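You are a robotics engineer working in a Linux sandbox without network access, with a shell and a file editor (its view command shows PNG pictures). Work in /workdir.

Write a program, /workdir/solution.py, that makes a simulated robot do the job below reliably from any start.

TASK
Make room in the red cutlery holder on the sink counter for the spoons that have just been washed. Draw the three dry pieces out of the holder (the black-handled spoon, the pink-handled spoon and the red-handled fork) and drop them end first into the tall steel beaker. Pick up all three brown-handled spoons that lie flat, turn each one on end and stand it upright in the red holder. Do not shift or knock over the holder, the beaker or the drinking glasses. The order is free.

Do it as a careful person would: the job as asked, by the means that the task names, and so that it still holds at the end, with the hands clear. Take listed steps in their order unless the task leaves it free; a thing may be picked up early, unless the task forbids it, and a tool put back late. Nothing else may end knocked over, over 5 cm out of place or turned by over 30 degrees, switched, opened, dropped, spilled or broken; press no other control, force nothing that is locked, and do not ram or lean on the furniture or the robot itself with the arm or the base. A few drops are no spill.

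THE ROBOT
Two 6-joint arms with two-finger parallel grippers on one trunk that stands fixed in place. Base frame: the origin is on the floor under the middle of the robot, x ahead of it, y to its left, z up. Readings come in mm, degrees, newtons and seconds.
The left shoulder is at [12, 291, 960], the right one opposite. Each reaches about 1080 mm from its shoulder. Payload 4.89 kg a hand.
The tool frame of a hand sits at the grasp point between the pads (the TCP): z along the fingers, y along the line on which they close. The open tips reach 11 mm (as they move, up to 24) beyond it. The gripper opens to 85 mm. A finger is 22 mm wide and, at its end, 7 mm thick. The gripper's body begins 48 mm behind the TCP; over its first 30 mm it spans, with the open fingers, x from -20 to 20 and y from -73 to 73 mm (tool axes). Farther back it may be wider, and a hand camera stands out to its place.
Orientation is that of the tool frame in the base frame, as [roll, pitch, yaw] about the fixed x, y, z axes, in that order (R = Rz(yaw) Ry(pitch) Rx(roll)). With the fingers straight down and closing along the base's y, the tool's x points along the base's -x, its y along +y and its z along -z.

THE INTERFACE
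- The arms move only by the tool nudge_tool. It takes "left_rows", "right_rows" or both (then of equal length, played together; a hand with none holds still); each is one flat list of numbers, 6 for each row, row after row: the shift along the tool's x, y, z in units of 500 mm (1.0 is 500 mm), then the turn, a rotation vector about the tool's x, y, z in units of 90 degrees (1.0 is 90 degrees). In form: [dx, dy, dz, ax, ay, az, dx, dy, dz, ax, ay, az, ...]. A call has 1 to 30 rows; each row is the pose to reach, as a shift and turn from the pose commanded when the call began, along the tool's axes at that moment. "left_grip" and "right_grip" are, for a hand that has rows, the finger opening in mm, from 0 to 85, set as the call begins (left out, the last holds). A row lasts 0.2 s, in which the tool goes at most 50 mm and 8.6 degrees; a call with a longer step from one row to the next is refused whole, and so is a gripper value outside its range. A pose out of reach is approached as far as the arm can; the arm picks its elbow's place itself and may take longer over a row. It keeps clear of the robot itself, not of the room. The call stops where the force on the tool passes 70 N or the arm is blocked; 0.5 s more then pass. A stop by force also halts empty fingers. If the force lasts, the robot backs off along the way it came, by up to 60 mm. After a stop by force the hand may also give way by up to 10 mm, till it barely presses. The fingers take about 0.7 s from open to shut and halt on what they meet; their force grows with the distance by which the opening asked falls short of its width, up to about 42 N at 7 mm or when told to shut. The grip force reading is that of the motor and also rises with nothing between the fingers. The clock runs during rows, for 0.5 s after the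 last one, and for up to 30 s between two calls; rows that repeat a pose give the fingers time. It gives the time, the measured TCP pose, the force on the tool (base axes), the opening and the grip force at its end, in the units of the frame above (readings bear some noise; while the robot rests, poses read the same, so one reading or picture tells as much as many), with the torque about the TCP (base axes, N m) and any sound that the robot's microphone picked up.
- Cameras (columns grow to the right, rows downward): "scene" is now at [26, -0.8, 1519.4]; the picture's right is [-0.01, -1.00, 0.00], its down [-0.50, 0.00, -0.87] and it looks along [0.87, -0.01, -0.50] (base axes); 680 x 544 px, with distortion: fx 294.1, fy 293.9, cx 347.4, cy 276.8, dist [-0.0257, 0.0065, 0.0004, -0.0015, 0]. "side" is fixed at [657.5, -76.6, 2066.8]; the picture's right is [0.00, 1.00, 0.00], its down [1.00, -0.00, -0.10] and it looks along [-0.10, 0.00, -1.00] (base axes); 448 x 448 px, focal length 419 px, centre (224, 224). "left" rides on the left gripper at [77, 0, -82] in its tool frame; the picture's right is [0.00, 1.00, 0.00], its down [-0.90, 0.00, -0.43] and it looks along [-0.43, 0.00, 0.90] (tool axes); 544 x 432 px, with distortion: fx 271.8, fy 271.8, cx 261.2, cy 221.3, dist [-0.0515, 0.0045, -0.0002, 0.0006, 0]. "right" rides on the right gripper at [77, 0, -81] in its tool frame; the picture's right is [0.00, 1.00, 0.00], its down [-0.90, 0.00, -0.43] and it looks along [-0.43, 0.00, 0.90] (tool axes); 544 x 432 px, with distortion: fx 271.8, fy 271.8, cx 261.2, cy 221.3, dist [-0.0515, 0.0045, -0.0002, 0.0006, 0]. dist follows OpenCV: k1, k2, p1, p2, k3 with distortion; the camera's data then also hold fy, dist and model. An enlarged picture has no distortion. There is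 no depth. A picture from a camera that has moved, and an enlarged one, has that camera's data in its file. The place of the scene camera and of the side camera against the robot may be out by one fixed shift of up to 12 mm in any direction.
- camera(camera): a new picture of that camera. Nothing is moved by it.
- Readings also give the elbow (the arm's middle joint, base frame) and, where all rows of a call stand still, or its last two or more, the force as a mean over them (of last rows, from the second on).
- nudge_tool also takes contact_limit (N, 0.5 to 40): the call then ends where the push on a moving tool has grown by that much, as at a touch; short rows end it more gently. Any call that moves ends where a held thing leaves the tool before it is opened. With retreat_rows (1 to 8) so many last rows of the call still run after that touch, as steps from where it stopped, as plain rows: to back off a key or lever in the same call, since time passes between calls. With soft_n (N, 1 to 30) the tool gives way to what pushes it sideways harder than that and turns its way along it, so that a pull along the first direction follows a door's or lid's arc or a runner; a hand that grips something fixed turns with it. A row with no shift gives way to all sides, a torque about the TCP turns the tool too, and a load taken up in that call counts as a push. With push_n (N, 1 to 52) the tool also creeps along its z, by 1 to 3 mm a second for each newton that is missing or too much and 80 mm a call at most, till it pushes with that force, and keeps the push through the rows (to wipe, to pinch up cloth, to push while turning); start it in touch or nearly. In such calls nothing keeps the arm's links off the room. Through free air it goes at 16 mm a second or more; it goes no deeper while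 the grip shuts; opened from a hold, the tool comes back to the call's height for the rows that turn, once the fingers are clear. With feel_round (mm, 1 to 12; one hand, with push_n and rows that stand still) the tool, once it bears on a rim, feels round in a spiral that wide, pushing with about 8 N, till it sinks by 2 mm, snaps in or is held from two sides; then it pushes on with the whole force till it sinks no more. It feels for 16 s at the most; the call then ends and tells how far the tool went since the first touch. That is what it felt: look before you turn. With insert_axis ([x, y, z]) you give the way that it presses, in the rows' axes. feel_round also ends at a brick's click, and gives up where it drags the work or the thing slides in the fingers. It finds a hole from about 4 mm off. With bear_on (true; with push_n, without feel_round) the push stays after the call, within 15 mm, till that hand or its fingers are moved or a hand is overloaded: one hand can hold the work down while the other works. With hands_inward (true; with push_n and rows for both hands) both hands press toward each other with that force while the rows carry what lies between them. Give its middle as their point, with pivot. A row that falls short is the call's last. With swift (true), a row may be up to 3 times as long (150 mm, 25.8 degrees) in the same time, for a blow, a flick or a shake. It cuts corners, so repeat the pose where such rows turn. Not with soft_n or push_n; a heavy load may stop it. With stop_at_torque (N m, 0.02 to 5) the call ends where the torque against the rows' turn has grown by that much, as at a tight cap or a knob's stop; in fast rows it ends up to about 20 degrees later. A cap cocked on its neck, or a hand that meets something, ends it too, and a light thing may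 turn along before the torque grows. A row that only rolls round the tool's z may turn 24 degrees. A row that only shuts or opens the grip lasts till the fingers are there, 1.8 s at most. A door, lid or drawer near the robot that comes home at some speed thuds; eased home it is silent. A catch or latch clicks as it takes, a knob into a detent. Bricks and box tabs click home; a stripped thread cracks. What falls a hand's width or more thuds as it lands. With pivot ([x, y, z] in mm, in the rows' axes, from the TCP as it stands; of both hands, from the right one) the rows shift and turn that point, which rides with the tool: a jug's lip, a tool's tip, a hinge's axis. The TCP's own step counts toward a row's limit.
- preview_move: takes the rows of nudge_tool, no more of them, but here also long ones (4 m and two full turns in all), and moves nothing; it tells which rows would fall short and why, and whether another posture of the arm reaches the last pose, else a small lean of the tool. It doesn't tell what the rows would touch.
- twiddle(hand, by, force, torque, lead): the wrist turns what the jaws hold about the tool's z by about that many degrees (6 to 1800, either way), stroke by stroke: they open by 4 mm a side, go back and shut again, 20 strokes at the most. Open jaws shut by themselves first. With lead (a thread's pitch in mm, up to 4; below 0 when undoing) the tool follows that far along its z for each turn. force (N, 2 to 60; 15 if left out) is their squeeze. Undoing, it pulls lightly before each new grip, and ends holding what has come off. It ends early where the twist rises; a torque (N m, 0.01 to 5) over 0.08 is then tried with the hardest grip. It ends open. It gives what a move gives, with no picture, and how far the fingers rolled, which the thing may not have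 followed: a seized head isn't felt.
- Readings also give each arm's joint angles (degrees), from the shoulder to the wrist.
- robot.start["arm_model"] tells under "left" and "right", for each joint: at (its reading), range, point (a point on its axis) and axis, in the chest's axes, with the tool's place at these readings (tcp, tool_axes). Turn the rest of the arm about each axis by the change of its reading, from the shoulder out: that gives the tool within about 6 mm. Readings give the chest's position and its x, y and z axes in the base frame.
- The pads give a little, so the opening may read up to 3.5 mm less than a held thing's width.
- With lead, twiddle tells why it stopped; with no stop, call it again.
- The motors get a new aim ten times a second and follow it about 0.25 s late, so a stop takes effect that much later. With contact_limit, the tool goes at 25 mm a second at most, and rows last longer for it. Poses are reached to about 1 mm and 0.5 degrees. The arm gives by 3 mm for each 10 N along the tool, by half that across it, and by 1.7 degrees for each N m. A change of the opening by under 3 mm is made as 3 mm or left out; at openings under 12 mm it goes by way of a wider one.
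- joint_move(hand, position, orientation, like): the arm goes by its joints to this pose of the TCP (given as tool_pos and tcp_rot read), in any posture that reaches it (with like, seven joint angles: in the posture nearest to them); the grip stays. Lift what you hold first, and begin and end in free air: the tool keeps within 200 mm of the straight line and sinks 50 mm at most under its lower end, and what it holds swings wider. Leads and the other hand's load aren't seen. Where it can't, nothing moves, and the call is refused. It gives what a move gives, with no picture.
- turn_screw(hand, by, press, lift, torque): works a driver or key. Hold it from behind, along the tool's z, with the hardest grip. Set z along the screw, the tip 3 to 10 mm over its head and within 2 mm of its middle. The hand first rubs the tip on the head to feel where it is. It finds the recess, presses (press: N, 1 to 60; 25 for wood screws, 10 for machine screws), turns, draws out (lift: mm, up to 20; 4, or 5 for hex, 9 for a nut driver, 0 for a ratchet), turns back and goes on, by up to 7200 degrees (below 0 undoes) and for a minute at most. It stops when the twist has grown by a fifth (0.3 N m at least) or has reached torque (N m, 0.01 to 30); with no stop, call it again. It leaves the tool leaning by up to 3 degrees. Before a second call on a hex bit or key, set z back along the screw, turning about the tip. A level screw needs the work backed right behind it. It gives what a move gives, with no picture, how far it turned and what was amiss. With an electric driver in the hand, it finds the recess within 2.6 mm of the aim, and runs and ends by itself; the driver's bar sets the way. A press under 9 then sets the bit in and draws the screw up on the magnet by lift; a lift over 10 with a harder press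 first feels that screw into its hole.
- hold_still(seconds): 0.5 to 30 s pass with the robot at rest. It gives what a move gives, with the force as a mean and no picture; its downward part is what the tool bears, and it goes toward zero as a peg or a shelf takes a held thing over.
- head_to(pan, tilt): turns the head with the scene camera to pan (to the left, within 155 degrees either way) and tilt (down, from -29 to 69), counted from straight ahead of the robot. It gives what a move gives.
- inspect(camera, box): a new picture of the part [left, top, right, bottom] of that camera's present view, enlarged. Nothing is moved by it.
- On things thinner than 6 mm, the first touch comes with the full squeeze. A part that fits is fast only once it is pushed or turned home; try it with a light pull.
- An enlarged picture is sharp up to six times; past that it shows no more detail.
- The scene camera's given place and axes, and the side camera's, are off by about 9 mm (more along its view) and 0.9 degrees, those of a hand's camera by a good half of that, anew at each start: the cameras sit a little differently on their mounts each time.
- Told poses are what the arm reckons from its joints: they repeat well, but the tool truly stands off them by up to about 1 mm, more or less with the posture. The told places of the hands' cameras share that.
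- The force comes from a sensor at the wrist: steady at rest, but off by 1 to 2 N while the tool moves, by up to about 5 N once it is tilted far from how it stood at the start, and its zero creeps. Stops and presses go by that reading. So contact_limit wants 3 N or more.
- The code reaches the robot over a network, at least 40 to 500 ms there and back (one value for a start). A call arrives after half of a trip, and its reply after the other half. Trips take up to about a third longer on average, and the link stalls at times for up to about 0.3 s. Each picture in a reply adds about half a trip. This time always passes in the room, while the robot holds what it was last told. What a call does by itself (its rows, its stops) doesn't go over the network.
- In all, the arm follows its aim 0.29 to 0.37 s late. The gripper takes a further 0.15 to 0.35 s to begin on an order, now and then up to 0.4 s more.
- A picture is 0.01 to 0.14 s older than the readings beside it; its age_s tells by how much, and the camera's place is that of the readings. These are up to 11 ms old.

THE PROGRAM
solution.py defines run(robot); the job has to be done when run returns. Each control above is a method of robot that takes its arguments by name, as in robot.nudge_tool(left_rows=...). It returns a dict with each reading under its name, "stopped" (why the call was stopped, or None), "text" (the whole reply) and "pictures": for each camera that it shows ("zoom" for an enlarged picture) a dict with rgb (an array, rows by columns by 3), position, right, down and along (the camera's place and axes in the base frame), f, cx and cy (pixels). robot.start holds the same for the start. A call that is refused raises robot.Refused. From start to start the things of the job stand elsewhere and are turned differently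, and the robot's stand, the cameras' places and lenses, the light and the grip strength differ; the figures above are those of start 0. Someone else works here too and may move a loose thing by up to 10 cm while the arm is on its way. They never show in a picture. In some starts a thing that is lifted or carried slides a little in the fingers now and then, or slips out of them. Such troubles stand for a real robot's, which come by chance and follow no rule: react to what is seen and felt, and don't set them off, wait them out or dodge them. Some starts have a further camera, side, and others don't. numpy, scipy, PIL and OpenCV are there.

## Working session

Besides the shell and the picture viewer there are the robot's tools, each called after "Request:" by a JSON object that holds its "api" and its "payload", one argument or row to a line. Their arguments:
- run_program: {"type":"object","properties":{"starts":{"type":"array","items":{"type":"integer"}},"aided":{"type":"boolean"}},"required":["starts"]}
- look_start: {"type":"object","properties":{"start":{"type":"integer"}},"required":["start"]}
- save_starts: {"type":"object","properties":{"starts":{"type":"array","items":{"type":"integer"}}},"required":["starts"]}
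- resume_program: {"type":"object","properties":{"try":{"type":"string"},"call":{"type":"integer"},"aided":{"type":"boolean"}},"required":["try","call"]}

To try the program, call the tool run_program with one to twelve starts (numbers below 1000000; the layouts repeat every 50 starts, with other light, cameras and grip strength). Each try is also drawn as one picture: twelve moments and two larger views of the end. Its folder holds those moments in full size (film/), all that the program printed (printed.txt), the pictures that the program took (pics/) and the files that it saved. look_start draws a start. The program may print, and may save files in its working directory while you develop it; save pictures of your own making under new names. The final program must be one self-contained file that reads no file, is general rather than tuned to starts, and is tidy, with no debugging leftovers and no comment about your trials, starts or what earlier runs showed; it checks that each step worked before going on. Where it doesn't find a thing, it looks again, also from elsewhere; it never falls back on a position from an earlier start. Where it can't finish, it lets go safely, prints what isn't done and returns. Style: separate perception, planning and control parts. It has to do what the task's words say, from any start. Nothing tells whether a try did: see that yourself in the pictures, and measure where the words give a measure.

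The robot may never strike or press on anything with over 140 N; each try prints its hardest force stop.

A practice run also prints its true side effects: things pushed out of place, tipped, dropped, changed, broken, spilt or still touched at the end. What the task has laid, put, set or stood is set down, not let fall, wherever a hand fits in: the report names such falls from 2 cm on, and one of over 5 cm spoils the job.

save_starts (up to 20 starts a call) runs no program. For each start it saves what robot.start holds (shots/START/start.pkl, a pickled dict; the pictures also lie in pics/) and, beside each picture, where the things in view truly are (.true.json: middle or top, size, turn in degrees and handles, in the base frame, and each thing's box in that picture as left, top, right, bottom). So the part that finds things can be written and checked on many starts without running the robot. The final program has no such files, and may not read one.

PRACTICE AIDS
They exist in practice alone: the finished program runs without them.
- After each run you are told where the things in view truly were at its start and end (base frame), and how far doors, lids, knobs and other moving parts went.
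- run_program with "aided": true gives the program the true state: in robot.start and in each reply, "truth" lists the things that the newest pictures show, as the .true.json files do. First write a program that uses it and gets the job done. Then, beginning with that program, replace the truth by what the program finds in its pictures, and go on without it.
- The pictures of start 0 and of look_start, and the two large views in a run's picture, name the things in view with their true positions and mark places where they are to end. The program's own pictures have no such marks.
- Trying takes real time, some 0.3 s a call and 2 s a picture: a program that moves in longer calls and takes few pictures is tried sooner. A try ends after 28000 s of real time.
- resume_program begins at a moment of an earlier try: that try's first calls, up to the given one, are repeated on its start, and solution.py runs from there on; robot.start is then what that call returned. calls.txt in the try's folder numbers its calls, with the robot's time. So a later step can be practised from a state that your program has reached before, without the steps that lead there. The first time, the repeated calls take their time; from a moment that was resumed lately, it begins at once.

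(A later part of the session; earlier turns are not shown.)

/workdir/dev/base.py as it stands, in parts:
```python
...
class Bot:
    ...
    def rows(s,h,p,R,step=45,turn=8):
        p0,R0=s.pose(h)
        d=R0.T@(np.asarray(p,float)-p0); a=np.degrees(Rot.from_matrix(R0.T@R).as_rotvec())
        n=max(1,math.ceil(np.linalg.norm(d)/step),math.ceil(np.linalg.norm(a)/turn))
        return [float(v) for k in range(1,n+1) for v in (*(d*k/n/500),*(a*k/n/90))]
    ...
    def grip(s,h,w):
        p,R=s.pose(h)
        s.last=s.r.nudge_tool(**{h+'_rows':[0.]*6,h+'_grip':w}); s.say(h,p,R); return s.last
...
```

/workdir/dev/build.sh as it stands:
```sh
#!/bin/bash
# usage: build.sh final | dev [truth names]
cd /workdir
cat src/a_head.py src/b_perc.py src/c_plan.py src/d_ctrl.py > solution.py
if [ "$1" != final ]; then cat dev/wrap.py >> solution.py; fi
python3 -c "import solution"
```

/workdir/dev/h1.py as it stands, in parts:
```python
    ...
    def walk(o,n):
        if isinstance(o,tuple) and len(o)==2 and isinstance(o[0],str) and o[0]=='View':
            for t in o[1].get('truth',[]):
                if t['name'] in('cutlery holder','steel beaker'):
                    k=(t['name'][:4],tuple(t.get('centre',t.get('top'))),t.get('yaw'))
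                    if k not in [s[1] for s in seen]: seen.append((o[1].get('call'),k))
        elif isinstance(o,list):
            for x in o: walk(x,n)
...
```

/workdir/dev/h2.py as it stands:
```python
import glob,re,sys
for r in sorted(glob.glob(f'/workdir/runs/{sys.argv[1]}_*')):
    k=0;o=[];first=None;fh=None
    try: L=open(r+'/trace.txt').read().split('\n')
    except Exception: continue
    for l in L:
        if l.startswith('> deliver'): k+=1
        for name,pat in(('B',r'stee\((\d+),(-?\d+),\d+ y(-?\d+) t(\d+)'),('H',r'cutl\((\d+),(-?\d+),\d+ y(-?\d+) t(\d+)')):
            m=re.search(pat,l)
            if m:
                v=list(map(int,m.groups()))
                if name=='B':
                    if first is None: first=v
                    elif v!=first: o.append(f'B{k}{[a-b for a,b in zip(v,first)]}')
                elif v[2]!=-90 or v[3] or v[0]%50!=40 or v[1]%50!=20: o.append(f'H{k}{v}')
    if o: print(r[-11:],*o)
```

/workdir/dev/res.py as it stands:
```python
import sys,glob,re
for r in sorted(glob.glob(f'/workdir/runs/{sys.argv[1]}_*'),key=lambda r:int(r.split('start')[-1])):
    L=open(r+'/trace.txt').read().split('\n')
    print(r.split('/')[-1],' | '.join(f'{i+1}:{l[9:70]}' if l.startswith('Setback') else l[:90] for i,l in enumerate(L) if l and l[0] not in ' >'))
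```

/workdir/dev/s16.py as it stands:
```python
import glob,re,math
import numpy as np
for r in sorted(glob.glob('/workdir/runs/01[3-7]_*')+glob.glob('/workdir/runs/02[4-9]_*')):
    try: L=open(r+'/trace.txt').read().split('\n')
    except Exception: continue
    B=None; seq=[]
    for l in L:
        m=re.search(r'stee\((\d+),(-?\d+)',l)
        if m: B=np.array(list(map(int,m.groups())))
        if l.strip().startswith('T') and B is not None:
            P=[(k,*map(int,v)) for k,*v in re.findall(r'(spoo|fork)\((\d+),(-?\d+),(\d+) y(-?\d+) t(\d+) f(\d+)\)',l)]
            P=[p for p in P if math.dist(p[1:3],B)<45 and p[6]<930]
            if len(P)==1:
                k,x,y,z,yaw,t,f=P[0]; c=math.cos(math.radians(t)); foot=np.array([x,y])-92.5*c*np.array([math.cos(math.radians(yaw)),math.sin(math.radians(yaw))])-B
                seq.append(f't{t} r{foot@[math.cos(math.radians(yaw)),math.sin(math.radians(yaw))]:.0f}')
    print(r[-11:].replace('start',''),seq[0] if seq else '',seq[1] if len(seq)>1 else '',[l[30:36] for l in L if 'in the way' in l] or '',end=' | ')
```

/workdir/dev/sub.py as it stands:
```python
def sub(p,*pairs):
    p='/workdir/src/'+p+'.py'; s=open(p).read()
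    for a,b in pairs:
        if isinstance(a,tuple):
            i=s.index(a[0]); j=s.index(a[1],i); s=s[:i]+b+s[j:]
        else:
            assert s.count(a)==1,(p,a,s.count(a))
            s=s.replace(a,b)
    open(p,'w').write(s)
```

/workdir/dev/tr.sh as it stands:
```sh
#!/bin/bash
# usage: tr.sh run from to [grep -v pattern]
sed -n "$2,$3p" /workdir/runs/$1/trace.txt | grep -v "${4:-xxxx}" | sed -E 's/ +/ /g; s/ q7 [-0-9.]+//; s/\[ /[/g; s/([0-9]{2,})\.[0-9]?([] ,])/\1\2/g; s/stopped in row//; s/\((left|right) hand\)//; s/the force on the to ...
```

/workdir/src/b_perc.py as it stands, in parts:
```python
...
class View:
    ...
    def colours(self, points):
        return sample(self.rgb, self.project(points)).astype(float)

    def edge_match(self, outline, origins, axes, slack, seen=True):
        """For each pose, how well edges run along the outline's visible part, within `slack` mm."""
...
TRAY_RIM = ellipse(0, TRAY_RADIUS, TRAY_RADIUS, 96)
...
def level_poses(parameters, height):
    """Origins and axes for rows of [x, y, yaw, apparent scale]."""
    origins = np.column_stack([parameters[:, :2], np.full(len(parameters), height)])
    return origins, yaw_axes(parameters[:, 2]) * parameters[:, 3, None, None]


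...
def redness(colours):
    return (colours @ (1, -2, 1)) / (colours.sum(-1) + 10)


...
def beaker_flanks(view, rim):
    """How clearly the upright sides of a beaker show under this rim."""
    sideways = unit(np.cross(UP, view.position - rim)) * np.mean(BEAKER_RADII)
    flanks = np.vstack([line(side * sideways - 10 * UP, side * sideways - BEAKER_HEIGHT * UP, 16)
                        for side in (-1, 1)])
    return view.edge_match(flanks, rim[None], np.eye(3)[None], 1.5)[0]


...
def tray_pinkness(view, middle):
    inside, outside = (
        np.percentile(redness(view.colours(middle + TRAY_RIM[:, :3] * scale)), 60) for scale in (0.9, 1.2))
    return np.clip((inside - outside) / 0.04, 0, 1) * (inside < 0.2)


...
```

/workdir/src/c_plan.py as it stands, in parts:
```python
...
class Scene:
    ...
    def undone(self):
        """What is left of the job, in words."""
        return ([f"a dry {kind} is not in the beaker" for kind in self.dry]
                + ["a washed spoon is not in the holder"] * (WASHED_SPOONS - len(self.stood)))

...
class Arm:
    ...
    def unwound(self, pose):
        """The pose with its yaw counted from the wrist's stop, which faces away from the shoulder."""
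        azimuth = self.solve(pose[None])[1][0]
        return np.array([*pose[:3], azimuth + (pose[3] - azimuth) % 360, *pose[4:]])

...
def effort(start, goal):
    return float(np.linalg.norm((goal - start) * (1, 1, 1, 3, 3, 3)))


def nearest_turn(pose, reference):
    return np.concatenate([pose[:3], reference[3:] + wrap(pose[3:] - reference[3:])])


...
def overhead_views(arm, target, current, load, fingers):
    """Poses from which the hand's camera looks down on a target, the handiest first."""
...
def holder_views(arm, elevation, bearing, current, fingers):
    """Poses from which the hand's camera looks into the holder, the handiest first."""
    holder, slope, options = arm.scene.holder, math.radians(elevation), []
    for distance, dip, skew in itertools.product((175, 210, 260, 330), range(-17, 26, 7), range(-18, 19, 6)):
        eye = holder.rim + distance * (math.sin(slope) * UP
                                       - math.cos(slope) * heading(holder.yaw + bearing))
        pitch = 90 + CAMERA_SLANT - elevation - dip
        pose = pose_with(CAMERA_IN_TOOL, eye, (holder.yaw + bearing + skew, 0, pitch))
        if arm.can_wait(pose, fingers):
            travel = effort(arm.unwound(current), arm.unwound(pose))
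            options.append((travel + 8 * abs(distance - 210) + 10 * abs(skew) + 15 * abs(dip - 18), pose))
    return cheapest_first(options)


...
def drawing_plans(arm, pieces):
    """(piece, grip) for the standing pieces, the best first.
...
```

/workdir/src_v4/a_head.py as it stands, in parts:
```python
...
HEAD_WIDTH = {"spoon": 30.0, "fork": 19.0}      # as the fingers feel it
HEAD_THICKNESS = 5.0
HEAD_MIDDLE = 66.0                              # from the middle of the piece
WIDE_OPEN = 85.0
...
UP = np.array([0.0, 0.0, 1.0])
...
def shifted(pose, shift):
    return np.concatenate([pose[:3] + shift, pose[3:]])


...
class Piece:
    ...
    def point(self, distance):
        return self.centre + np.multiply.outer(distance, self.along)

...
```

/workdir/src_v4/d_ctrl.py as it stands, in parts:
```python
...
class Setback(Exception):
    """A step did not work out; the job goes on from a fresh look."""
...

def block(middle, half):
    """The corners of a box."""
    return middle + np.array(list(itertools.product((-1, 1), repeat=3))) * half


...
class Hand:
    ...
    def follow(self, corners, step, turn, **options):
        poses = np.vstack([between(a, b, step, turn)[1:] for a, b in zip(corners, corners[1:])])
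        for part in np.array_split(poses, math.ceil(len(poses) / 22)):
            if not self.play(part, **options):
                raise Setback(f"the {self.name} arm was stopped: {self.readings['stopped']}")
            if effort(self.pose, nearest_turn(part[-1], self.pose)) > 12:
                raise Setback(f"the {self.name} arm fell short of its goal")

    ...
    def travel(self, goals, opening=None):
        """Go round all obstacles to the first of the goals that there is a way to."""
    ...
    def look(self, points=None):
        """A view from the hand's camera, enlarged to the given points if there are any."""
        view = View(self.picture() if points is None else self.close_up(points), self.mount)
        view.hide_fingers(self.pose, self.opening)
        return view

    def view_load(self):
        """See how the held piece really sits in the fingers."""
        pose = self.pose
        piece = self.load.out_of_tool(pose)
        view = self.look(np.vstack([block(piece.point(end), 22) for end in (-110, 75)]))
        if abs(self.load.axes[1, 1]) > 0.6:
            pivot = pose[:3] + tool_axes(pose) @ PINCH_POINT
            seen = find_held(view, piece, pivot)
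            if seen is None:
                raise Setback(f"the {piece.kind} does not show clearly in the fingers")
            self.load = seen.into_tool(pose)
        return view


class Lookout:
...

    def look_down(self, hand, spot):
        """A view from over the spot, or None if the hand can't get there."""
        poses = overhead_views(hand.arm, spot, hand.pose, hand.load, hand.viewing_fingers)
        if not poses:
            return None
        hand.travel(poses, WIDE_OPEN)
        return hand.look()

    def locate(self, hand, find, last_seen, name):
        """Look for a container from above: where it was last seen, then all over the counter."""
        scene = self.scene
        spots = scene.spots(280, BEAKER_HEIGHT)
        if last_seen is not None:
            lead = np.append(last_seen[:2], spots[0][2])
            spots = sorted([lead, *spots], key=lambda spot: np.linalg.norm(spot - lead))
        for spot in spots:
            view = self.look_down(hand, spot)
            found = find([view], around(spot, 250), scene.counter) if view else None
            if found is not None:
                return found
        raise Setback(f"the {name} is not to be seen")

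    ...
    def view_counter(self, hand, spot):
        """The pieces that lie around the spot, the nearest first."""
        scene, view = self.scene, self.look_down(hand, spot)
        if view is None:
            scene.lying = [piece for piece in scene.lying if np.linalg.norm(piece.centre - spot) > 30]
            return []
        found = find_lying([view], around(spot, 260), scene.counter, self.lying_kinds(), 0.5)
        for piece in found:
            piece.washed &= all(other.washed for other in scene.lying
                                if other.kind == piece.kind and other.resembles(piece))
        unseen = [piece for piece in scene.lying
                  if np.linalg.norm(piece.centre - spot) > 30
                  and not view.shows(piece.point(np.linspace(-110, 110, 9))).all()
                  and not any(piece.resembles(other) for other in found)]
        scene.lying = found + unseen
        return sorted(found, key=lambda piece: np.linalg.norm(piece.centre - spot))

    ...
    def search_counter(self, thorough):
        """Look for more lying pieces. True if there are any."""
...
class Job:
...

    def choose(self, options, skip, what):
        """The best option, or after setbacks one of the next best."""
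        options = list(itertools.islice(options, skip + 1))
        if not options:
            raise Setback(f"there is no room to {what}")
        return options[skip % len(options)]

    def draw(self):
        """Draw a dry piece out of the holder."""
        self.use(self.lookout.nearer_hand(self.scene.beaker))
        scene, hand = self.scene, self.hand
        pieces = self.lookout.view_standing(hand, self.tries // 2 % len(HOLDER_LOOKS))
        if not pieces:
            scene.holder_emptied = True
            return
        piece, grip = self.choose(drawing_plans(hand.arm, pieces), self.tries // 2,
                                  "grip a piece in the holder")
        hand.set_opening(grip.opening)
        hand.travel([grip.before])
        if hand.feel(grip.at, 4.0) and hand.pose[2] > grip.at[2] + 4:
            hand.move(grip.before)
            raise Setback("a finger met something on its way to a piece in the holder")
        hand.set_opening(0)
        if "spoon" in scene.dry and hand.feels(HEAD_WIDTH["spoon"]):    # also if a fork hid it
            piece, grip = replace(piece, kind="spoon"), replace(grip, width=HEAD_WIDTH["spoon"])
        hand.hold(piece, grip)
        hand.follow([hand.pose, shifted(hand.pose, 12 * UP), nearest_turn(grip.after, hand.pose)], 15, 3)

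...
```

```bash
cd /workdir/dev && python3 - <<'EOF'
from sub import sub
sub('c_plan',('spots = [(4, -6), (2, 10),','spots = [(4, -2), (1, 13),'))
EOF
cd .. && dev/build.sh dev; python3 dev/res.py 027 | cut -c1-200; W=150 dev/tr.sh 027_start104 28 200 'find_holder\|^   #' | head -60
```

```text
027_start78 67:a spoon slipped out of the fingers | 191:a spoon slipped out of the fingers | 245:a spoon slipped out of the fingers | Done.
027_start79 Done.
027_start100 Done.
027_start101 Done.
027_start102 168:a spoon slipped out of the fingers | Done.
027_start103 Done.
027_start104 127:a spoon slipped out of the fingers | 170:a spoon slipped out of the fingers | Done.
027_start105 Done.
 find_standing 3.7s spoon[851 37 1011] y15 e70 s0.90; spoon[839 0.8 1009] y-2 e66 s0.86 
> deliver
 T spoo(836,-18,1211 y-124 t91 f1118)
 find_held 0.3s spoon[835 -18 1207] y-122 e88 s0.76 was spoon[834 -22 1209] y-166 e90 s0.86
 T spoo(675,-203,1074 y-120 t40 f1012)
 find_beaker 0.3s [579 -365 1069] 
 T spoo(579,-380,1207 y162 t92 f1114)
 find_held 0.3s spoon[578 -380 1203] y164 e88 s0.80 was spoon[578 -375 1208] y-121 e87 s0.76
 T spoo(597,-382,1015 y-30 t78 f924)
 find_beaker 0.3s None 
> draw
 T spoo(599,-383,1015 y-31 t76 f924)
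 find_standing 3.5s fork[869 2.3 1015] y1 e80 s0.90; spoon[851 37 1012 ] y15 e70 s0.89 
> deliver
 T spoo(838,60,1211 y162 t91 f1118)
 find_held 0.3s spoon[836 59 1207] y146 e89 s0.59 was spoon[835 60 1209 ] y-179 e89 s0.89
 T spoo(664,-220,1067 y-120 t51 f993)
 find_beaker 0.3s [579 -365 1069] 
 T spoo(588,-357,1212 y92 t90 f1120)
 find_held 0.2s spoon[587 -357 1207] y27 e90 s0.61 was spoon[586 -357 1209] y67 e90 s0.59
 T spoo(599,-384,1015 y-29 t77 f924) spoo(598,-365,1016 y-28 t82 f924)
 find_beaker 0.3s None 
> draw
 T spoo(603,-368,1015 y-32 t78 f924)
 find_standing 2.1s fork[870 2.6 1016] y1 e81 s0.90 
> deliver
 T fork(838,-22,1211 y174 t92 f1118)
 find_held 0.4s fork[836 -22 1208] y172 e88 s0.74 was fork[834 -21 1209] y-164 e90 s0.90
 T fork(660,-227,1069 y-120 t56 f990)
 find_beaker 0.3s [579 -365 1069] 
 T fork(569,-358,1210 y158 t91 f1118)
 find_held 0.4s fork[568 -358 1206] y178 e90 s0.75 was fork[567 -358 1209] y149 e90 s0.74
 T fork(579,-365,1016 y-30 t83 f924)
 find_beaker 0.3s None 
> pick
> view_lying right spoonB[563 -172 925 ] y109 e0 s0.67
 T fork(589,-371,1015 y-33 t76 f924) spoo(603,-368,1015 y-33 t77 f924)
 find_lying 1.2s spoonB[564 -165 924] y108 e0 s0.79; spoonB[697 -15 924] y126 e0 s0.73 
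> deliver
Setback: a spoon slipped out of the fingers
> pick
> view_lying right spoonB[642 -228 923] y108 e0 s0.79
 T spoo(620,-210,924 y104 t0 f920)
 find_lying 1.3s spoonB[621 -211 924] y104 e0 s0.82; spoonB[698 -14 924] y126 e0 s0.76 
> deliver
 T spoo(727,19,1040 y-13 t88 f947)
 find_held 0.3s spoonB[726 18 1035] y-11 e87 s0.63 was spoonB[726 18 1038] y-0 e88 s0.82
 T spoo(836,-25,1213 y-125 t90 f1121)
 find_held 0.3s spoonB[834 -25 1210] y-105 e90 s0.67 was spoonB[835 -25 1209] y-83 e89 s0.63
 T spoo(852,-25,1016 y13 t80 f924)
> pick
> view_lying right spoonB[698 -14 924] y126 e0 s0.76
 T spoo(862,-28,1014 y0 t74 f924)
 find_lying 1.3s spoonB[698 -13 924] y127 e0 s0.74 
Setback: a spoon slipped out of the fingers
> pick
> view_lying right spoonB[697 -12 923] y127 e0 s0.74
 T spoo(696,-6,924 y128 t0 f920)
 find_lying 1.3s spoonB[696 -6.8 924] y129 e0 s0.73 
> deliver
```

Request:
{"api": "run_program", "payload": {
  "starts": [106,107,108,109,110,111,112,113],
  "aided": true
}}

```text
start 106: the program ran to its end; ended at 478 s after 193 calls; force stops 0; side effects: none; picture: runs/028_start106/film.png
truly, at the start (base frame, mm): spoon middle [841.0, 1.0, 1011.0], turned -1.0 degrees; steel beaker middle [595.0, -283.0, 995.0], turned -122.0 degrees; fork middle [873.0, 3.0, 1016.0], turned 0.0 degrees; spoon middle [854.0, 39.0, 1013.0], turned 16.0 degrees; spoon middle [772.0, 411.0, 927.0], turned 118.0 degrees; spoon middle [620.0, 34.0, 924.0], turned 1.0 degrees; spoon middle [621.0, -77.0, 924.0], turned -147.0 degrees
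truly, at the end (base frame, mm): spoon middle [619.0, -297.0, 1015.0], turned -32.0 degrees; steel beaker middle [595.0, -283.0, 995.0], turned -122.0 degrees; fork middle [604.0, -287.0, 1015.0], turned -26.0 degrees; spoon middle [619.0, -281.0, 1015.0], turned -27.0 degrees; spoon middle [866.0, 66.0, 1015.0], turned -3.0 degrees; cutlery holder top [840.0, 20.0, 924.0], turned -90.0 degrees; spoon middle [856.0, 52.0, 1015.0], turned 2.0 degrees; spoon middle [861.0, -26.0, 1014.0], turned 6.0 degrees
truly, parts that move: kitchen tap handle turns from 0 (shut) to 90 (open) degrees: -0 at the start, -0 to -0 on the way, -0 at the end; kitchen tap spout turns from -30 (shut) to 30 (open) degrees: 0 at the start, 0 to 0 on the way, 0 at the end
Done.

start 107: the program ran to its end; ended at 454 s after 203 calls; force stops 0; side effects: none; picture: runs/028_start107/film.png
truly, at the start (base frame, mm): spoon middle [791.0, 1.0, 1011.0], turned -1.0 degrees; steel beaker middle [550.0, -276.0, 995.0], turned -50.0 degrees; fork middle [823.0, 3.0, 1016.0], turned 0.0 degrees; spoon middle [804.0, 38.0, 1013.0], turned 16.0 degrees; spoon middle [805.0, 301.0, 927.0], turned 154.0 degrees; spoon middle [580.0, 60.0, 924.0], turned 0.0 degrees; spoon middle [566.0, -28.0, 924.0], turned -173.0 degrees
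truly, at the end (base frame, mm): spoon middle [571.0, -291.0, 1015.0], turned -33.0 degrees; steel beaker middle [550.0, -276.0, 995.0], turned -50.0 degrees; fork middle [559.0, -281.0, 1015.0], turned -30.0 degrees; spoon middle [574.0, -274.0, 1015.0], turned -31.0 degrees; spoon middle [814.0, 67.0, 1015.0], turned -1.0 degrees; cutlery holder top [790.0, 20.0, 924.0], turned -90.0 degrees; spoon middle [807.0, 50.0, 1015.0], turned 0.0 degrees; spoon middle [817.0, -28.0, 1015.0], turned 0.0 degrees
Setback: a fork slipped out of the fingers
Done.

start 108: the program ran to its end; ended at 604 s after 245 calls; force stops 0; side effects: none; picture: runs/028_start108/film.png
truly, at the start (base frame, mm): spoon middle [791.0, 1.0, 1011.0], turned -1.0 degrees; steel beaker middle [631.0, -243.0, 995.0], turned 1.0 degrees; fork middle [823.0, 3.0, 1016.0], turned 0.0 degrees; spoon middle [804.0, 38.0, 1013.0], turned 16.0 degrees; spoon middle [810.0, 405.0, 927.0], turned -31.0 degrees; spoon middle [580.0, 60.0, 924.0], turned 0.0 degrees; spoon middle [509.0, -83.0, 924.0], turned -105.0 degrees
truly, at the end (base frame, mm): spoon middle [650.0, -260.0, 1015.0], turned -35.0 degrees; steel beaker middle [631.0, -243.0, 995.0], turned 1.0 degrees; fork middle [640.0, -249.0, 1015.0], turned -32.0 degrees; spoon middle [654.0, -243.0, 1015.0], turned -39.0 degrees; spoon middle [805.0, 52.0, 1014.0], turned 1.0 degrees; spoon middle [815.0, 67.0, 1015.0], turned -1.0 degrees; spoon middle [810.0, -27.0, 1014.0], turned 1.0 degrees
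truly, parts that move: kitchen tap handle turns from 0 (shut) to 90 (open) degrees: -0 at the start, -0 to -0 on the way, -0 at the end; kitchen tap spout turns from -30 (shut) to 30 (open) degrees: 0 at the start, 0 to 0 on the way, 0 at the end
Setback: a spoon slipped out of the fingers
Done.

start 109: the program ran to its end; ended at 441 s after 191 calls; force stops 0; side effects: none; picture: runs/028_start109/film.png
truly, at the start (base frame, mm): spoon middle [791.0, -49.0, 1011.0], turned -1.0 degrees; steel beaker middle [606.0, -428.0, 995.0], turned 9.0 degrees; fork middle [823.0, -47.0, 1016.0], turned 0.0 degrees; spoon middle [804.0, -11.0, 1013.0], turned 16.0 degrees; spoon middle [824.0, 275.0, 927.0], turned 140.0 degrees; cutlery holder top [790.0, -30.0, 924.0], turned -90.0 degrees; spoon middle [580.0, 10.0, 924.0], turned 0.0 degrees; spoon middle [563.0, -137.0, 924.0], turned 177.0 degrees
truly, at the end (base frame, mm): spoon middle [622.0, -448.0, 1015.0], turned -48.0 degrees; steel beaker middle [606.0, -428.0, 995.0], turned 9.0 degrees; fork middle [632.0, -428.0, 1015.0], turned -32.0 degrees; spoon middle [618.0, -431.0, 1014.0], turned -28.0 degrees; spoon middle [815.0, 16.0, 1015.0], turned -5.0 degrees; cutlery holder top [790.0, -30.0, 924.0], turned -90.0 degrees; spoon middle [805.0, 3.0, 1014.0], turned 2.0 degrees; spoon middle [815.0, -78.0, 1015.0], turned 0.0 degrees
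truly, parts that move: kitchen tap handle turns from 0 (shut) to 90 (open) degrees: -0 at the start, -0 to -0 on the way, -0 at the end; kitchen tap spout turns from -30 (shut) to 30 (open) degrees: 0 at the start, 0 to 0 on the way, 0 at the end
Done.

start 110: the program ran to its end; ended at 497 s after 193 calls; force stops 0; side effects: none; picture: runs/028_start110/film.png
truly, at the start (base frame, mm): spoon middle [741.0, -49.0, 1011.0], turned -1.0 degrees; steel beaker middle [484.0, -316.0, 995.0], turned -55.0 degrees; fork middle [773.0, -47.0, 1016.0], turned 0.0 degrees; spoon middle [754.0, -11.0, 1013.0], turned 16.0 degrees; spoon middle [570.0, 183.0, 927.0], turned 75.0 degrees; spoon middle [582.0, 2.0, 924.0], turned 176.0 degrees; spoon middle [516.0, -143.0, 924.0], turned -62.0 degrees; drinking glass middle [760.0, -277.0, 970.0], turned -90.0 degrees; drinking glass middle [760.0, -393.0, 970.0], turned -90.0 degrees; drinking glass middle [825.0, -335.0, 970.0], turned -90.0 degrees
truly, at the end (base frame, mm): spoon middle [504.0, -332.0, 1015.0], turned -33.0 degrees; steel beaker middle [484.0, -316.0, 995.0], turned -55.0 degrees; fork middle [493.0, -322.0, 1015.0], turned -29.0 degrees; spoon middle [507.0, -314.0, 1015.0], turned -34.0 degrees; spoon middle [766.0, 15.0, 1015.0], turned -7.0 degrees; spoon middle [765.0, -75.0, 1015.0], turned 1.0 degrees; spoon middle [756.0, -62.0, 1015.0], turned -3.0 degrees
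Done.

start 111: the program ran to its end; ended at 424 s after 190 calls; force stops 0; side effects: none; picture: runs/028_start111/film.png
truly, at the start (base frame, mm): spoon middle [791.0, 1.0, 1011.0], turned -1.0 degrees; steel beaker middle [604.0, -286.0, 995.0], turned 102.0 degrees; fork middle [823.0, 3.0, 1016.0], turned 0.0 degrees; spoon middle [804.0, 38.0, 1013.0], turned 16.0 degrees; spoon middle [638.0, 326.0, 927.0], turned 89.0 degrees; spoon middle [580.0, 60.0, 924.0], turned 0.0 degrees; spoon middle [619.0, -96.0, 924.0], turned 124.0 degrees
truly, at the end (base frame, mm): spoon middle [628.0, -302.0, 1015.0], turned -34.0 degrees; steel beaker middle [604.0, -286.0, 995.0], turned 102.0 degrees; fork middle [614.0, -290.0, 1015.0], turned -29.0 degrees; spoon middle [629.0, -283.0, 1015.0], turned -22.0 degrees; spoon middle [816.0, 68.0, 1015.0], turned 0.0 degrees; cutlery holder top [790.0, 20.0, 924.0], turned -90.0 degrees; spoon middle [806.0, 52.0, 1015.0], turned 1.0 degrees; spoon middle [812.0, -27.0, 1014.0], turned 3.0 degrees
Done.

start 112: the program ran to its end; ended at 514 s after 239 calls; force stops 0; side effects: none; picture: runs/028_start112/film.png
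truly, at the start (base frame, mm): spoon middle [791.0, -49.0, 1011.0], turned -1.0 degrees; steel beaker middle [621.0, -245.0, 995.0], turned 24.0 degrees; fork middle [823.0, -47.0, 1016.0], turned 0.0 degrees; spoon middle [804.0, -11.0, 1013.0], turned 16.0 degrees; spoon middle [784.0, 203.0, 927.0], turned -1.0 degrees; cutlery holder top [790.0, -30.0, 924.0], turned -90.0 degrees; spoon middle [580.0, 10.0, 924.0], turned 0.0 degrees; spoon middle [554.0, -111.0, 924.0], turned -26.0 degrees
truly, at the end (base frame, mm): spoon middle [644.0, -260.0, 1015.0], turned -30.0 degrees; steel beaker middle [621.0, -245.0, 995.0], turned 24.0 degrees; fork middle [630.0, -250.0, 1015.0], turned -27.0 degrees; spoon middle [645.0, -243.0, 1015.0], turned -29.0 degrees; spoon middle [806.0, 3.0, 1014.0], turned 2.0 degrees; cutlery holder top [790.0, -30.0, 924.0], turned -90.0 degrees; spoon middle [815.0, 17.0, 1015.0], turned 0.0 degrees; spoon middle [816.0, -78.0, 1015.0], turned 0.0 degrees
Setback: a spoon slipped out of the fingers
Setback: the fingers closed to 0 mm instead of 14 mm
Done.

start 113: the program ran to its end; ended at 492 s after 207 calls; force stops 0; side effects: none; picture: runs/028_start113/film.png
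truly, at the start (base frame, mm): spoon middle [741.0, 1.0, 1011.0], turned -1.0 degrees; steel beaker middle [513.0, -206.0, 995.0], turned 21.0 degrees; fork middle [773.0, 3.0, 1016.0], turned 0.0 degrees; spoon middle [754.0, 39.0, 1013.0], turned 16.0 degrees; spoon middle [692.0, 255.0, 927.0], turned 102.0 degrees; cutlery holder top [740.0, 20.0, 924.0], turned -90.0 degrees; spoon middle [500.0, 93.0, 924.0], turned -1.0 degrees; spoon middle [531.0, -63.0, 924.0], turned 176.0 degrees; drinking glass middle [760.0, -227.0, 970.0], turned -90.0 degrees
truly, at the end (base frame, mm): spoon middle [538.0, -216.0, 1015.0], turned -16.0 degrees; steel beaker middle [513.0, -206.0, 995.0], turned 21.0 degrees; fork middle [522.0, -212.0, 1015.0], turned -33.0 degrees; spoon middle [536.0, -199.0, 1015.0], turned -18.0 degrees; spoon middle [765.0, 67.0, 1015.0], turned -6.0 degrees; cutlery holder top [740.0, 20.0, 924.0], turned -90.0 degrees; spoon middle [755.0, 50.0, 1014.0], turned -2.0 degrees; spoon middle [762.0, -27.0, 1014.0], turned 1.0 degrees
Setback: the fingers closed to 0 mm instead of 30 mm
Done.
```

```bash
cd /workdir && python3 dev/h2.py 028; python3 dev/s16.py | tr '|' '\n' | tail -9 | tr '\n' '|'; echo; awk 'length>104{print FILENAME":"FNR": "$0}' src/*.py; cat src/*.py > /tmp/all.py; python3 - <<'EOF'
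import ast,re,collections
s=open('/tmp/all.py').read(); t=ast.parse(s)
words=collections.Counter(re.findall(r'\w+',s))
for n in ast.walk(t):
    if isinstance(n,(ast.FunctionDef,ast.ClassDef)) and words[n.name]<2: print('unused',n.name)
    if isinstance(n,ast.FunctionDef):
        st={x.id for x in ast.walk(n) if isinstance(x,ast.Name) and isinstance(x.ctx,ast.Store)}|{a.arg for a in n.args.args}
        ld={x.id for x in ast.walk(n) if isinstance(x,ast.Name) and isinstance(x.ctx,ast.Load)}
        if st-ld-{'_'}: print(n.name,st-ld-{'_'})
for n in t.body:
    if isinstance(n,ast.Assign) and words[n.targets[0].id]<2: print('unused',n.targets[0].id)
print(collections.Counter(min(len(l)//5*5,110) for l in s.split('\n') if len(l)>94))
EOF
```

```text
 28_106 t73 r-11 t71 r-10  | 28_107 t78 r4 t76 r3  | 28_108 t78 r4 t76 r3  | 28_109 t78 r5 t76 r3  | 28_110 t78 r4 t76 r2  | 28_111 t79 r5 t76 r4  | 28_112 t78 r5 t77 r5  | 28_113 t78 r4 t77 r6  | 
src/b_perc.py:177:         return view.edge_match(outline, *level_poses(rows, origin[2]), slack) - 12 * (rows[:, 3] - 1) ** 2
src/b_perc.py:309:     inner, outer = (redness(view.colours(feet[:, None] + part[:, :3])).mean(1) for part in (face, beside))
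src/b_perc.py:344:     fits = [(score + 0.4 * beaker_flanks(view, rim), rim) for score, rim, _, view in fits if score > 0.6]
src/b_perc.py:350:         np.percentile(redness(view.colours(middle + TRAY_RIM[:, :3] * scale)), 60) for scale in (0.9, 1.2))
src/b_perc.py:357:     score, middle = max(((score * tray_pinkness(view, middle), middle) for score, middle, _, view in fits),
src/b_perc.py:374:     plain, unlike = (np.linalg.norm(tones - np.median(inner, axis=0), axis=1) for tones in (inner, outer))
src/b_perc.py:403:     return piece.kind == other.kind and math.dist(piece.point(HEAD_MIDDLE), other.point(HEAD_MIDDLE)) < 22
src/b_perc.py:474:     """Where a held piece really is, or None. It may have slid between the pads and swung about `pivot`."""
src/c_plan.py:16: FINGER_PARTS = np.array([                   # boxes: along the tool's x, out from the pad, back from the tip
src/c_plan.py:290:     for distance, dip, skew in itertools.product((175, 210, 260, 330), range(-17, 26, 7), range(-18, 19, 6)):
src/c_plan.py:297:             options.append((travel + 8 * abs(distance - 210) + 10 * abs(skew) + 15 * abs(dip - 18), pose))
src/c_plan.py:304:     """The pose at which the held piece stands on `foot`, leaning away from the hand and to the right."""
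src/c_plan.py:333:     return piece.centre + np.array(list(grid)) * (1, HEAD_WIDTH[piece.kind], HEAD_THICKNESS) @ piece.axes.T
src/c_plan.py:386:     """The grip with the pose at which the piece hangs over the holder, or None if the arm can't do it."""
src/d_ctrl.py:425:         hand.follow([hand.pose, shifted(hand.pose, 12 * UP), nearest_turn(grip.after, hand.pose)], 15, 3)
src/d_ctrl.py:504:             self.finished = not self.lookout.search_counter(thorough=bool(scene.undone() or scene.dropped))
look_down {'self'}
choose {'self'}
Counter({95: 74, 100: 58, 105: 16})
```

```bash
cd /workdir/dev && cat > e2.py <<'EOF'
from sub import sub
sub('b_perc',
('''        return view.edge_match(outline, *level_poses(rows, origin[2]), slack) - 12 * (rows[:, 3] - 1) ** 2
''','''        doubt = 12 * (rows[:, 3] - 1) ** 2
        return view.edge_match(outline, *level_poses(rows, origin[2]), slack) - doubt
'''),
('''    inner, outer = (redness(view.colours(feet[:, None] + part[:, :3])).mean(1) for part in (face, beside))
''','''    inner, outer = (redness(view.colours(feet[:, None] + part[:, :3])).mean(1)
                    for part in (face, beside))
'''),
('''    fits = [(score + 0.4 * beaker_flanks(view, rim), rim) for score, rim, _, view in fits if score > 0.6]
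''','''    fits = [(score + 0.4 * beaker_flanks(view, rim), rim)
            for score, rim, _, view in fits if score > 0.6]
'''),
('''    inside, outside = (
        np.percentile(redness(view.colours(middle + TRAY_RIM[:, :3] * scale)), 60) for scale in (0.9, 1.2))
''','''    inside, outside = (np.percentile(redness(view.colours(middle + TRAY_RIM[:, :3] * scale)), 60)
                       for scale in (0.9, 1.2))
'''),
('''    score, middle = max(((score * tray_pinkness(view, middle), middle) for score, middle, _, view in fits),
                        key=lambda fit: fit[0])
''','''    fits = [(score * tray_pinkness(view, middle), middle) for score, middle, _, view in fits]
    score, middle = max(fits, key=lambda fit: fit[0])
'''),
('''    plain, unlike = (np.linalg.norm(tones - np.median(inner, axis=0), axis=1) for tones in (inner, outer))
''','''    usual = np.median(inner, axis=0)
    plain, unlike = (np.linalg.norm(tones - usual, axis=1) for tones in (inner, outer))
'''),
('''    return piece.kind == other.kind and math.dist(piece.point(HEAD_MIDDLE), other.point(HEAD_MIDDLE)) < 22
''','''    gap = math.dist(piece.point(HEAD_MIDDLE), other.point(HEAD_MIDDLE))
    return piece.kind == other.kind and gap < 22
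'''),
('''"""Where a held piece really is, or None. It may have slid between the pads and swung about `pivot`."""''',
 '''"""Where a held piece really is, or None. It may have slid, and swung about `pivot`."""'''),
)
sub('c_plan',
('# boxes: along the tool\'s x, out from the pad, back from the tip','# boxes: tool x, out from the pad, back from the tip'),
('''    for distance, dip, skew in itertools.product((175, 210, 260, 330), range(-17, 26, 7), range(-18, 19, 6)):
''','''    distances, dips, skews = (175, 210, 260, 330), range(-17, 26, 7), range(-18, 19, 6)
    for distance, dip, skew in itertools.product(distances, dips, skews):
'''),
('''            travel = effort(arm.unwound(current), arm.unwound(pose))
            options.append((travel + 8 * abs(distance - 210) + 10 * abs(skew) + 15 * abs(dip - 18), pose))
''','''            cost = 8 * abs(distance - 210) + 10 * abs(skew) + 15 * abs(dip - 18)
            options.append((cost + effort(arm.unwound(current), arm.unwound(pose)), pose))
'''),
('''"""The pose at which the held piece stands on `foot`, leaning away from the hand and to the right."""''',
 '''"""The pose that stands the held piece on `foot`, leaning away from the hand and to the right."""'''),
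('''    return piece.centre + np.array(list(grid)) * (1, HEAD_WIDTH[piece.kind], HEAD_THICKNESS) @ piece.axes.T
''','''    local = np.array(list(grid)) * (1, HEAD_WIDTH[piece.kind], HEAD_THICKNESS)
    return piece.centre + local @ piece.axes.T
'''),
('''"""The grip with the pose at which the piece hangs over the holder, or None if the arm can't do it."""''',
 '''"""The grip, ending with the piece hanging over the holder; None if the arm has no room for it."""'''),
)
sub('d_ctrl',
('''        hand.follow([hand.pose, shifted(hand.pose, 12 * UP), nearest_turn(grip.after, hand.pose)], 15, 3)
''','''        start = hand.pose
        hand.follow([start, shifted(start, 12 * UP), nearest_turn(grip.after, start)], 15, 3)
'''),
('''            self.finished = not self.lookout.search_counter(thorough=bool(scene.undone() or scene.dropped))
''','''            thorough = bool(scene.undone() or scene.dropped)
            self.finished = not self.lookout.search_counter(thorough)
'''),
(('    def choose(self, options','    def draw(self)'),''),
('''def block(middle, half):''','''def choose(options, skip, what):
    """The best option, or after setbacks one of the next best."""
    options = list(itertools.islice(options, skip + 1))
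    if not options:
        raise Setback(f"there is no room to {what}")
    return options[skip % len(options)]


def block(middle, half):'''),
('''        piece, grip = self.choose(drawing_plans(hand.arm, pieces), self.tries // 2,
                                  "grip a piece in the holder")
''','''        piece, grip = choose(drawing_plans(hand.arm, pieces), self.tries // 2, "grip a dry piece")
'''),
(('    def look_down(self, hand, spot)','    def locate('),''),
('''    def view_load(self):''','''    def look_down(self, spot):
        """A view from over the spot, or None if the hand can't get there."""
        poses = overhead_views(self.arm, spot, self.pose, self.load, self.viewing_fingers)
        if not poses:
            return None
        self.travel(poses, WIDE_OPEN)
        return self.look()

    def view_load(self):'''),
('view = self.look_down(hand, spot)\n            found','view = hand.look_down(spot)\n            found'),
('self.scene, self.look_down(hand, spot)','self.scene, hand.look_down(spot)'),
)
s=open('/workdir/src/d_ctrl.py').read().replace('self.choose(','choose(')
open('/workdir/src/d_ctrl.py','w').write(s)
EOF
python3 e2.py; cd ..; awk 'length>104{print FILENAME":"FNR": "$0}' src/*.py; grep -n 'look_down\|choose(' src/d_ctrl.py; dev/build.sh dev
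```

```text
31:def choose(options, skip, what):
199:    def look_down(self, spot):
297:            view = hand.look_down(spot)
339:        scene, view = self.scene, hand.look_down(spot)
415:        piece, grip = choose(drawing_plans(hand.arm, pieces), self.tries // 2, "grip a dry piece")
479:        above, _ = choose(insertions(hand.arm, hand.load), self.tries, "put the piece in")
482:        above, down = choose(insertions(hand.arm, hand.load), self.tries, "put the piece in")
```

Request:
{"api": "run_program", "payload": {
  "starts": [114,115,116,117,118,119,120,121],
  "aided": true
}}

```text
start 114: the program ran to its end; ended at 479 s after 222 calls; force stops 0; side effects: none; picture: runs/029_start114/film.png
truly, at the start (base frame, mm): spoon middle [791.0, -49.0, 1011.0], turned -1.0 degrees; steel beaker middle [536.0, -249.0, 995.0], turned -150.0 degrees; fork middle [823.0, -47.0, 1016.0], turned 0.0 degrees; spoon middle [804.0, -12.0, 1013.0], turned 16.0 degrees; spoon middle [771.0, 243.0, 927.0], turned -77.0 degrees; spoon middle [520.0, 17.0, 924.0], turned -92.0 degrees; spoon middle [554.0, -120.0, 924.0], turned 1.0 degrees
truly, at the end (base frame, mm): spoon middle [561.0, -257.0, 1015.0], turned -13.0 degrees; steel beaker middle [536.0, -249.0, 995.0], turned -150.0 degrees; fork middle [544.0, -253.0, 1015.0], turned -28.0 degrees; spoon middle [558.0, -239.0, 1015.0], turned -12.0 degrees; spoon middle [806.0, 1.0, 1014.0], turned 0.0 degrees; spoon middle [815.0, 15.0, 1015.0], turned -11.0 degrees; spoon middle [812.0, -76.0, 1014.0], turned 3.0 degrees
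Done.

start 115: the program ran to its end; ended at 610 s after 272 calls; force stops 0; side effects: none; picture: runs/029_start115/film.png
truly, at the start (base frame, mm): spoon middle [791.0, 51.0, 1011.0], turned -1.0 degrees; steel beaker middle [530.0, -212.0, 995.0], turned -105.0 degrees; fork middle [823.0, 53.0, 1016.0], turned 0.0 degrees; spoon middle [804.0, 89.0, 1013.0], turned 16.0 degrees; spoon middle [746.0, 491.0, 927.0], turned -22.0 degrees; spoon middle [580.0, 110.0, 924.0], turned 0.0 degrees; spoon middle [598.0, -18.0, 924.0], turned 52.0 degrees
truly, at the end (base frame, mm): spoon middle [555.0, -222.0, 1015.0], turned -20.0 degrees; steel beaker middle [530.0, -212.0, 995.0], turned -105.0 degrees; fork middle [539.0, -216.0, 1015.0], turned -30.0 degrees; spoon middle [552.0, -206.0, 1015.0], turned -21.0 degrees; spoon middle [805.0, 102.0, 1014.0], turned 0.0 degrees; spoon middle [816.0, 118.0, 1015.0], turned -3.0 degrees; spoon middle [816.0, 22.0, 1015.0], turned 0.0 degrees
truly, parts that move: kitchen tap handle turns from 0 (shut) to 90 (open) degrees: -0 at the start, -0 to -0 on the way, -0 at the end; kitchen tap spout turns from -30 (shut) to 30 (open) degrees: 0 at the start, 0 to 0 on the way, 0 at the end
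Setback: a fork slipped out of the fingers
Setback: a spoon slipped out of the fingers
Done.

start 116: the program ran to its end; ended at 253 s after 97 calls; force stops 0; side effects: none; picture: runs/029_start116/film.png
truly, at the start (base frame, mm): spoon middle [841.0, -49.0, 1011.0], turned -1.0 degrees; steel beaker middle [586.0, -270.0, 995.0], turned -103.0 degrees; fork middle [873.0, -47.0, 1016.0], turned 0.0 degrees; spoon middle [854.0, -11.0, 1013.0], turned 16.0 degrees; spoon middle [818.0, 342.0, 927.0], turned -130.0 degrees; spoon middle [630.0, 10.0, 924.0], turned 0.0 degrees; spoon middle [668.0, -120.0, 924.0], turned 141.0 degrees
truly, at the end (base frame, mm): spoon middle [607.0, -287.0, 1015.0], turned -37.0 degrees; steel beaker middle [586.0, -270.0, 995.0], turned -103.0 degrees; fork middle [822.0, -67.0, 1016.0], turned -141.0 degrees; spoon middle [838.0, -9.0, 1012.0], turned -14.0 degrees; spoon middle [818.0, 342.0, 927.0], turned -130.0 degrees; spoon middle [630.0, 10.0, 924.0], turned 0.0 degrees; spoon middle [668.0, -120.0, 924.0], turned 141.0 degrees
oes not show clearly in the fingers
Setback: the fork does not show clearly in the fingers
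Setback: there is no room to lay the fork down
Setback: there is no room to lay the fork down
Setback: there is no room to lay the fork down
Setback: there is no room to lay the fork down
Setback: there is no room to lay the fork down
Setback: there is no room to lay the fork down
Setback: there is no room to lay the fork down
Setback: there is no room to lay the fork down
Setback: there is no room to lay the fork down
Not done: a dry spoon is not in the beaker; a dry fork is not in the beaker; a washed spoon is not in the holder; a washed spoon is not in the holder; a washed spoon is not in the holder

start 117: the program ran to its end; ended at 430 s after 201 calls; force stops 0; side effects: none; picture: runs/029_start117/film.png
truly, at the start (base frame, mm): spoon middle [791.0, 1.0, 1011.0], turned -1.0 degrees; steel beaker middle [611.0, -123.0, 995.0], turned 8.0 degrees; fork middle [823.0, 3.0, 1016.0], turned 0.0 degrees; spoon middle [804.0, 38.0, 1013.0], turned 16.0 degrees; spoon middle [715.0, 193.0, 927.0], turned 168.0 degrees; cutlery holder top [790.0, 20.0, 924.0], turned -90.0 degrees; spoon middle [580.0, 60.0, 924.0], turned 0.0 degrees; spoon middle [555.0, -22.0, 924.0], turned -7.0 degrees
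truly, at the end (base frame, mm): spoon middle [637.0, -131.0, 1015.0], turned -3.0 degrees; steel beaker middle [611.0, -123.0, 995.0], turned 8.0 degrees; fork middle [630.0, -125.0, 1015.0], turned -33.0 degrees; spoon middle [620.0, -126.0, 1015.0], turned -18.0 degrees; spoon middle [811.0, 67.0, 1014.0], turned -2.0 degrees; cutlery holder top [790.0, 20.0, 924.0], turned -90.0 degrees; spoon middle [811.0, -27.0, 1014.0], turned 6.0 degrees; spoon middle [805.0, 51.0, 1014.0], turned -1.0 degrees
Done.

start 118: the program ran to its end; ended at 485 s after 213 calls; force stops 0; side effects: none; picture: runs/029_start118/film.png
truly, at the start (base frame, mm): spoon middle [791.0, -49.0, 1011.0], turned -1.0 degrees; steel beaker middle [612.0, -404.0, 995.0], turned -115.0 degrees; fork middle [823.0, -47.0, 1016.0], turned 0.0 degrees; spoon middle [804.0, -11.0, 1013.0], turned 16.0 degrees; spoon middle [639.0, 379.0, 927.0], turned 75.0 degrees; cutlery holder top [790.0, -30.0, 924.0], turned -90.0 degrees; spoon middle [594.0, 32.0, 924.0], turned 179.0 degrees; spoon middle [639.0, -218.0, 924.0], turned -70.0 degrees
truly, at the end (base frame, mm): spoon middle [634.0, -419.0, 1015.0], turned -32.0 degrees; steel beaker middle [612.0, -404.0, 995.0], turned -115.0 degrees; fork middle [622.0, -407.0, 1015.0], turned -26.0 degrees; spoon middle [636.0, -401.0, 1015.0], turned -28.0 degrees; spoon middle [806.0, 2.0, 1015.0], turned 4.0 degrees; cutlery holder top [790.0, -30.0, 924.0], turned -90.0 degrees; spoon middle [816.0, -77.0, 1015.0], turned 0.0 degrees; spoon middle [815.0, 17.0, 1015.0], turned 0.0 degrees
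truly, parts that move: kitchen tap handle turns from 0 (shut) to 90 (open) degrees: -0 at the start, -0 to -0 on the way, -0 at the end
Setback: a fork slipped out of the fingers
Done.

start 119: the program ran to its end; ended at 424 s after 189 calls; force stops 0; side effects: none; picture: runs/029_start119/film.png
truly, at the start (base frame, mm): spoon middle [841.0, 1.0, 1011.0], turned -1.0 degrees; steel beaker middle [685.0, -376.0, 995.0], turned -9.0 degrees; fork middle [873.0, 3.0, 1016.0], turned 0.0 degrees; spoon middle [854.0, 39.0, 1013.0], turned 16.0 degrees; spoon middle [729.0, 333.0, 927.0], turned 164.0 degrees; spoon middle [630.0, 60.0, 924.0], turned 0.0 degrees; spoon middle [661.0, -94.0, 924.0], turned 86.0 degrees
truly, at the end (base frame, mm): spoon middle [705.0, -392.0, 1015.0], turned -38.0 degrees; steel beaker middle [685.0, -376.0, 995.0], turned -9.0 degrees; fork middle [693.0, -381.0, 1015.0], turned -31.0 degrees; spoon middle [709.0, -372.0, 1015.0], turned -28.0 degrees; spoon middle [865.0, 67.0, 1015.0], turned 0.0 degrees; spoon middle [855.0, 54.0, 1014.0], turned 6.0 degrees; spoon middle [860.0, -24.0, 1014.0], turned 7.0 degrees
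Done.

start 120: the program ran to its end; ended at 444 s after 196 calls; force stops 0; side effects: none; picture: runs/029_start120/film.png
truly, at the start (base frame, mm): spoon middle [841.0, -49.0, 1011.0], turned -1.0 degrees; steel beaker middle [611.0, -397.0, 995.0], turned 101.0 degrees; fork middle [873.0, -47.0, 1016.0], turned 0.0 degrees; spoon middle [854.0, -11.0, 1013.0], turned 16.0 degrees; spoon middle [769.0, 118.0, 927.0], turned 167.0 degrees; cutlery holder top [840.0, -30.0, 924.0], turned -90.0 degrees; spoon middle [667.0, -166.0, 924.0], turned 9.0 degrees; spoon middle [607.0, -19.0, 924.0], turned 106.0 degrees
truly, at the end (base frame, mm): spoon middle [632.0, -412.0, 1015.0], turned -31.0 degrees; steel beaker middle [611.0, -397.0, 995.0], turned 100.0 degrees; fork middle [619.0, -402.0, 1015.0], turned -30.0 degrees; spoon middle [636.0, -392.0, 1016.0], turned -22.0 degrees; spoon middle [865.0, 17.0, 1015.0], turned 0.0 degrees; cutlery holder top [840.0, -30.0, 924.0], turned -90.0 degrees; spoon middle [855.0, -59.0, 1014.0], turned 3.0 degrees; spoon middle [862.0, -78.0, 1014.0], turned 2.0 degrees
Setback: a piece is not where it was seen
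Done.

start 121: the program ran to its end; ended at 597 s after 258 calls; force stops 0; side effects: none; picture: runs/029_start121/film.png
truly, at the start (base frame, mm): spoon middle [791.0, 51.0, 1011.0], turned -1.0 degrees; steel beaker middle [538.0, -255.0, 995.0], turned -175.0 degrees; fork middle [823.0, 53.0, 1016.0], turned 0.0 degrees; spoon middle [804.0, 89.0, 1013.0], turned 16.0 degrees; spoon middle [708.0, 325.0, 927.0], turned 79.0 degrees; spoon middle [516.0, 163.0, 924.0], turned -79.0 degrees; spoon middle [592.0, -52.0, 924.0], turned 27.0 degrees
truly, at the end (base frame, mm): spoon middle [566.0, -262.0, 1016.0], turned -14.0 degrees; steel beaker middle [538.0, -255.0, 995.0], turned -176.0 degrees; fork middle [561.0, -252.0, 1016.0], turned -26.0 degrees; spoon middle [546.0, -261.0, 1015.0], turned -30.0 degrees; spoon middle [816.0, 111.0, 1015.0], turned -18.0 degrees; cutlery holder top [790.0, 70.0, 924.0], turned -90.0 degrees; spoon middle [811.0, 24.0, 1014.0], turned 6.0 degrees; spoon middle [805.0, 100.0, 1014.0], turned -3.0 degrees
Setback: there is no room to put the piece in
Done.
```

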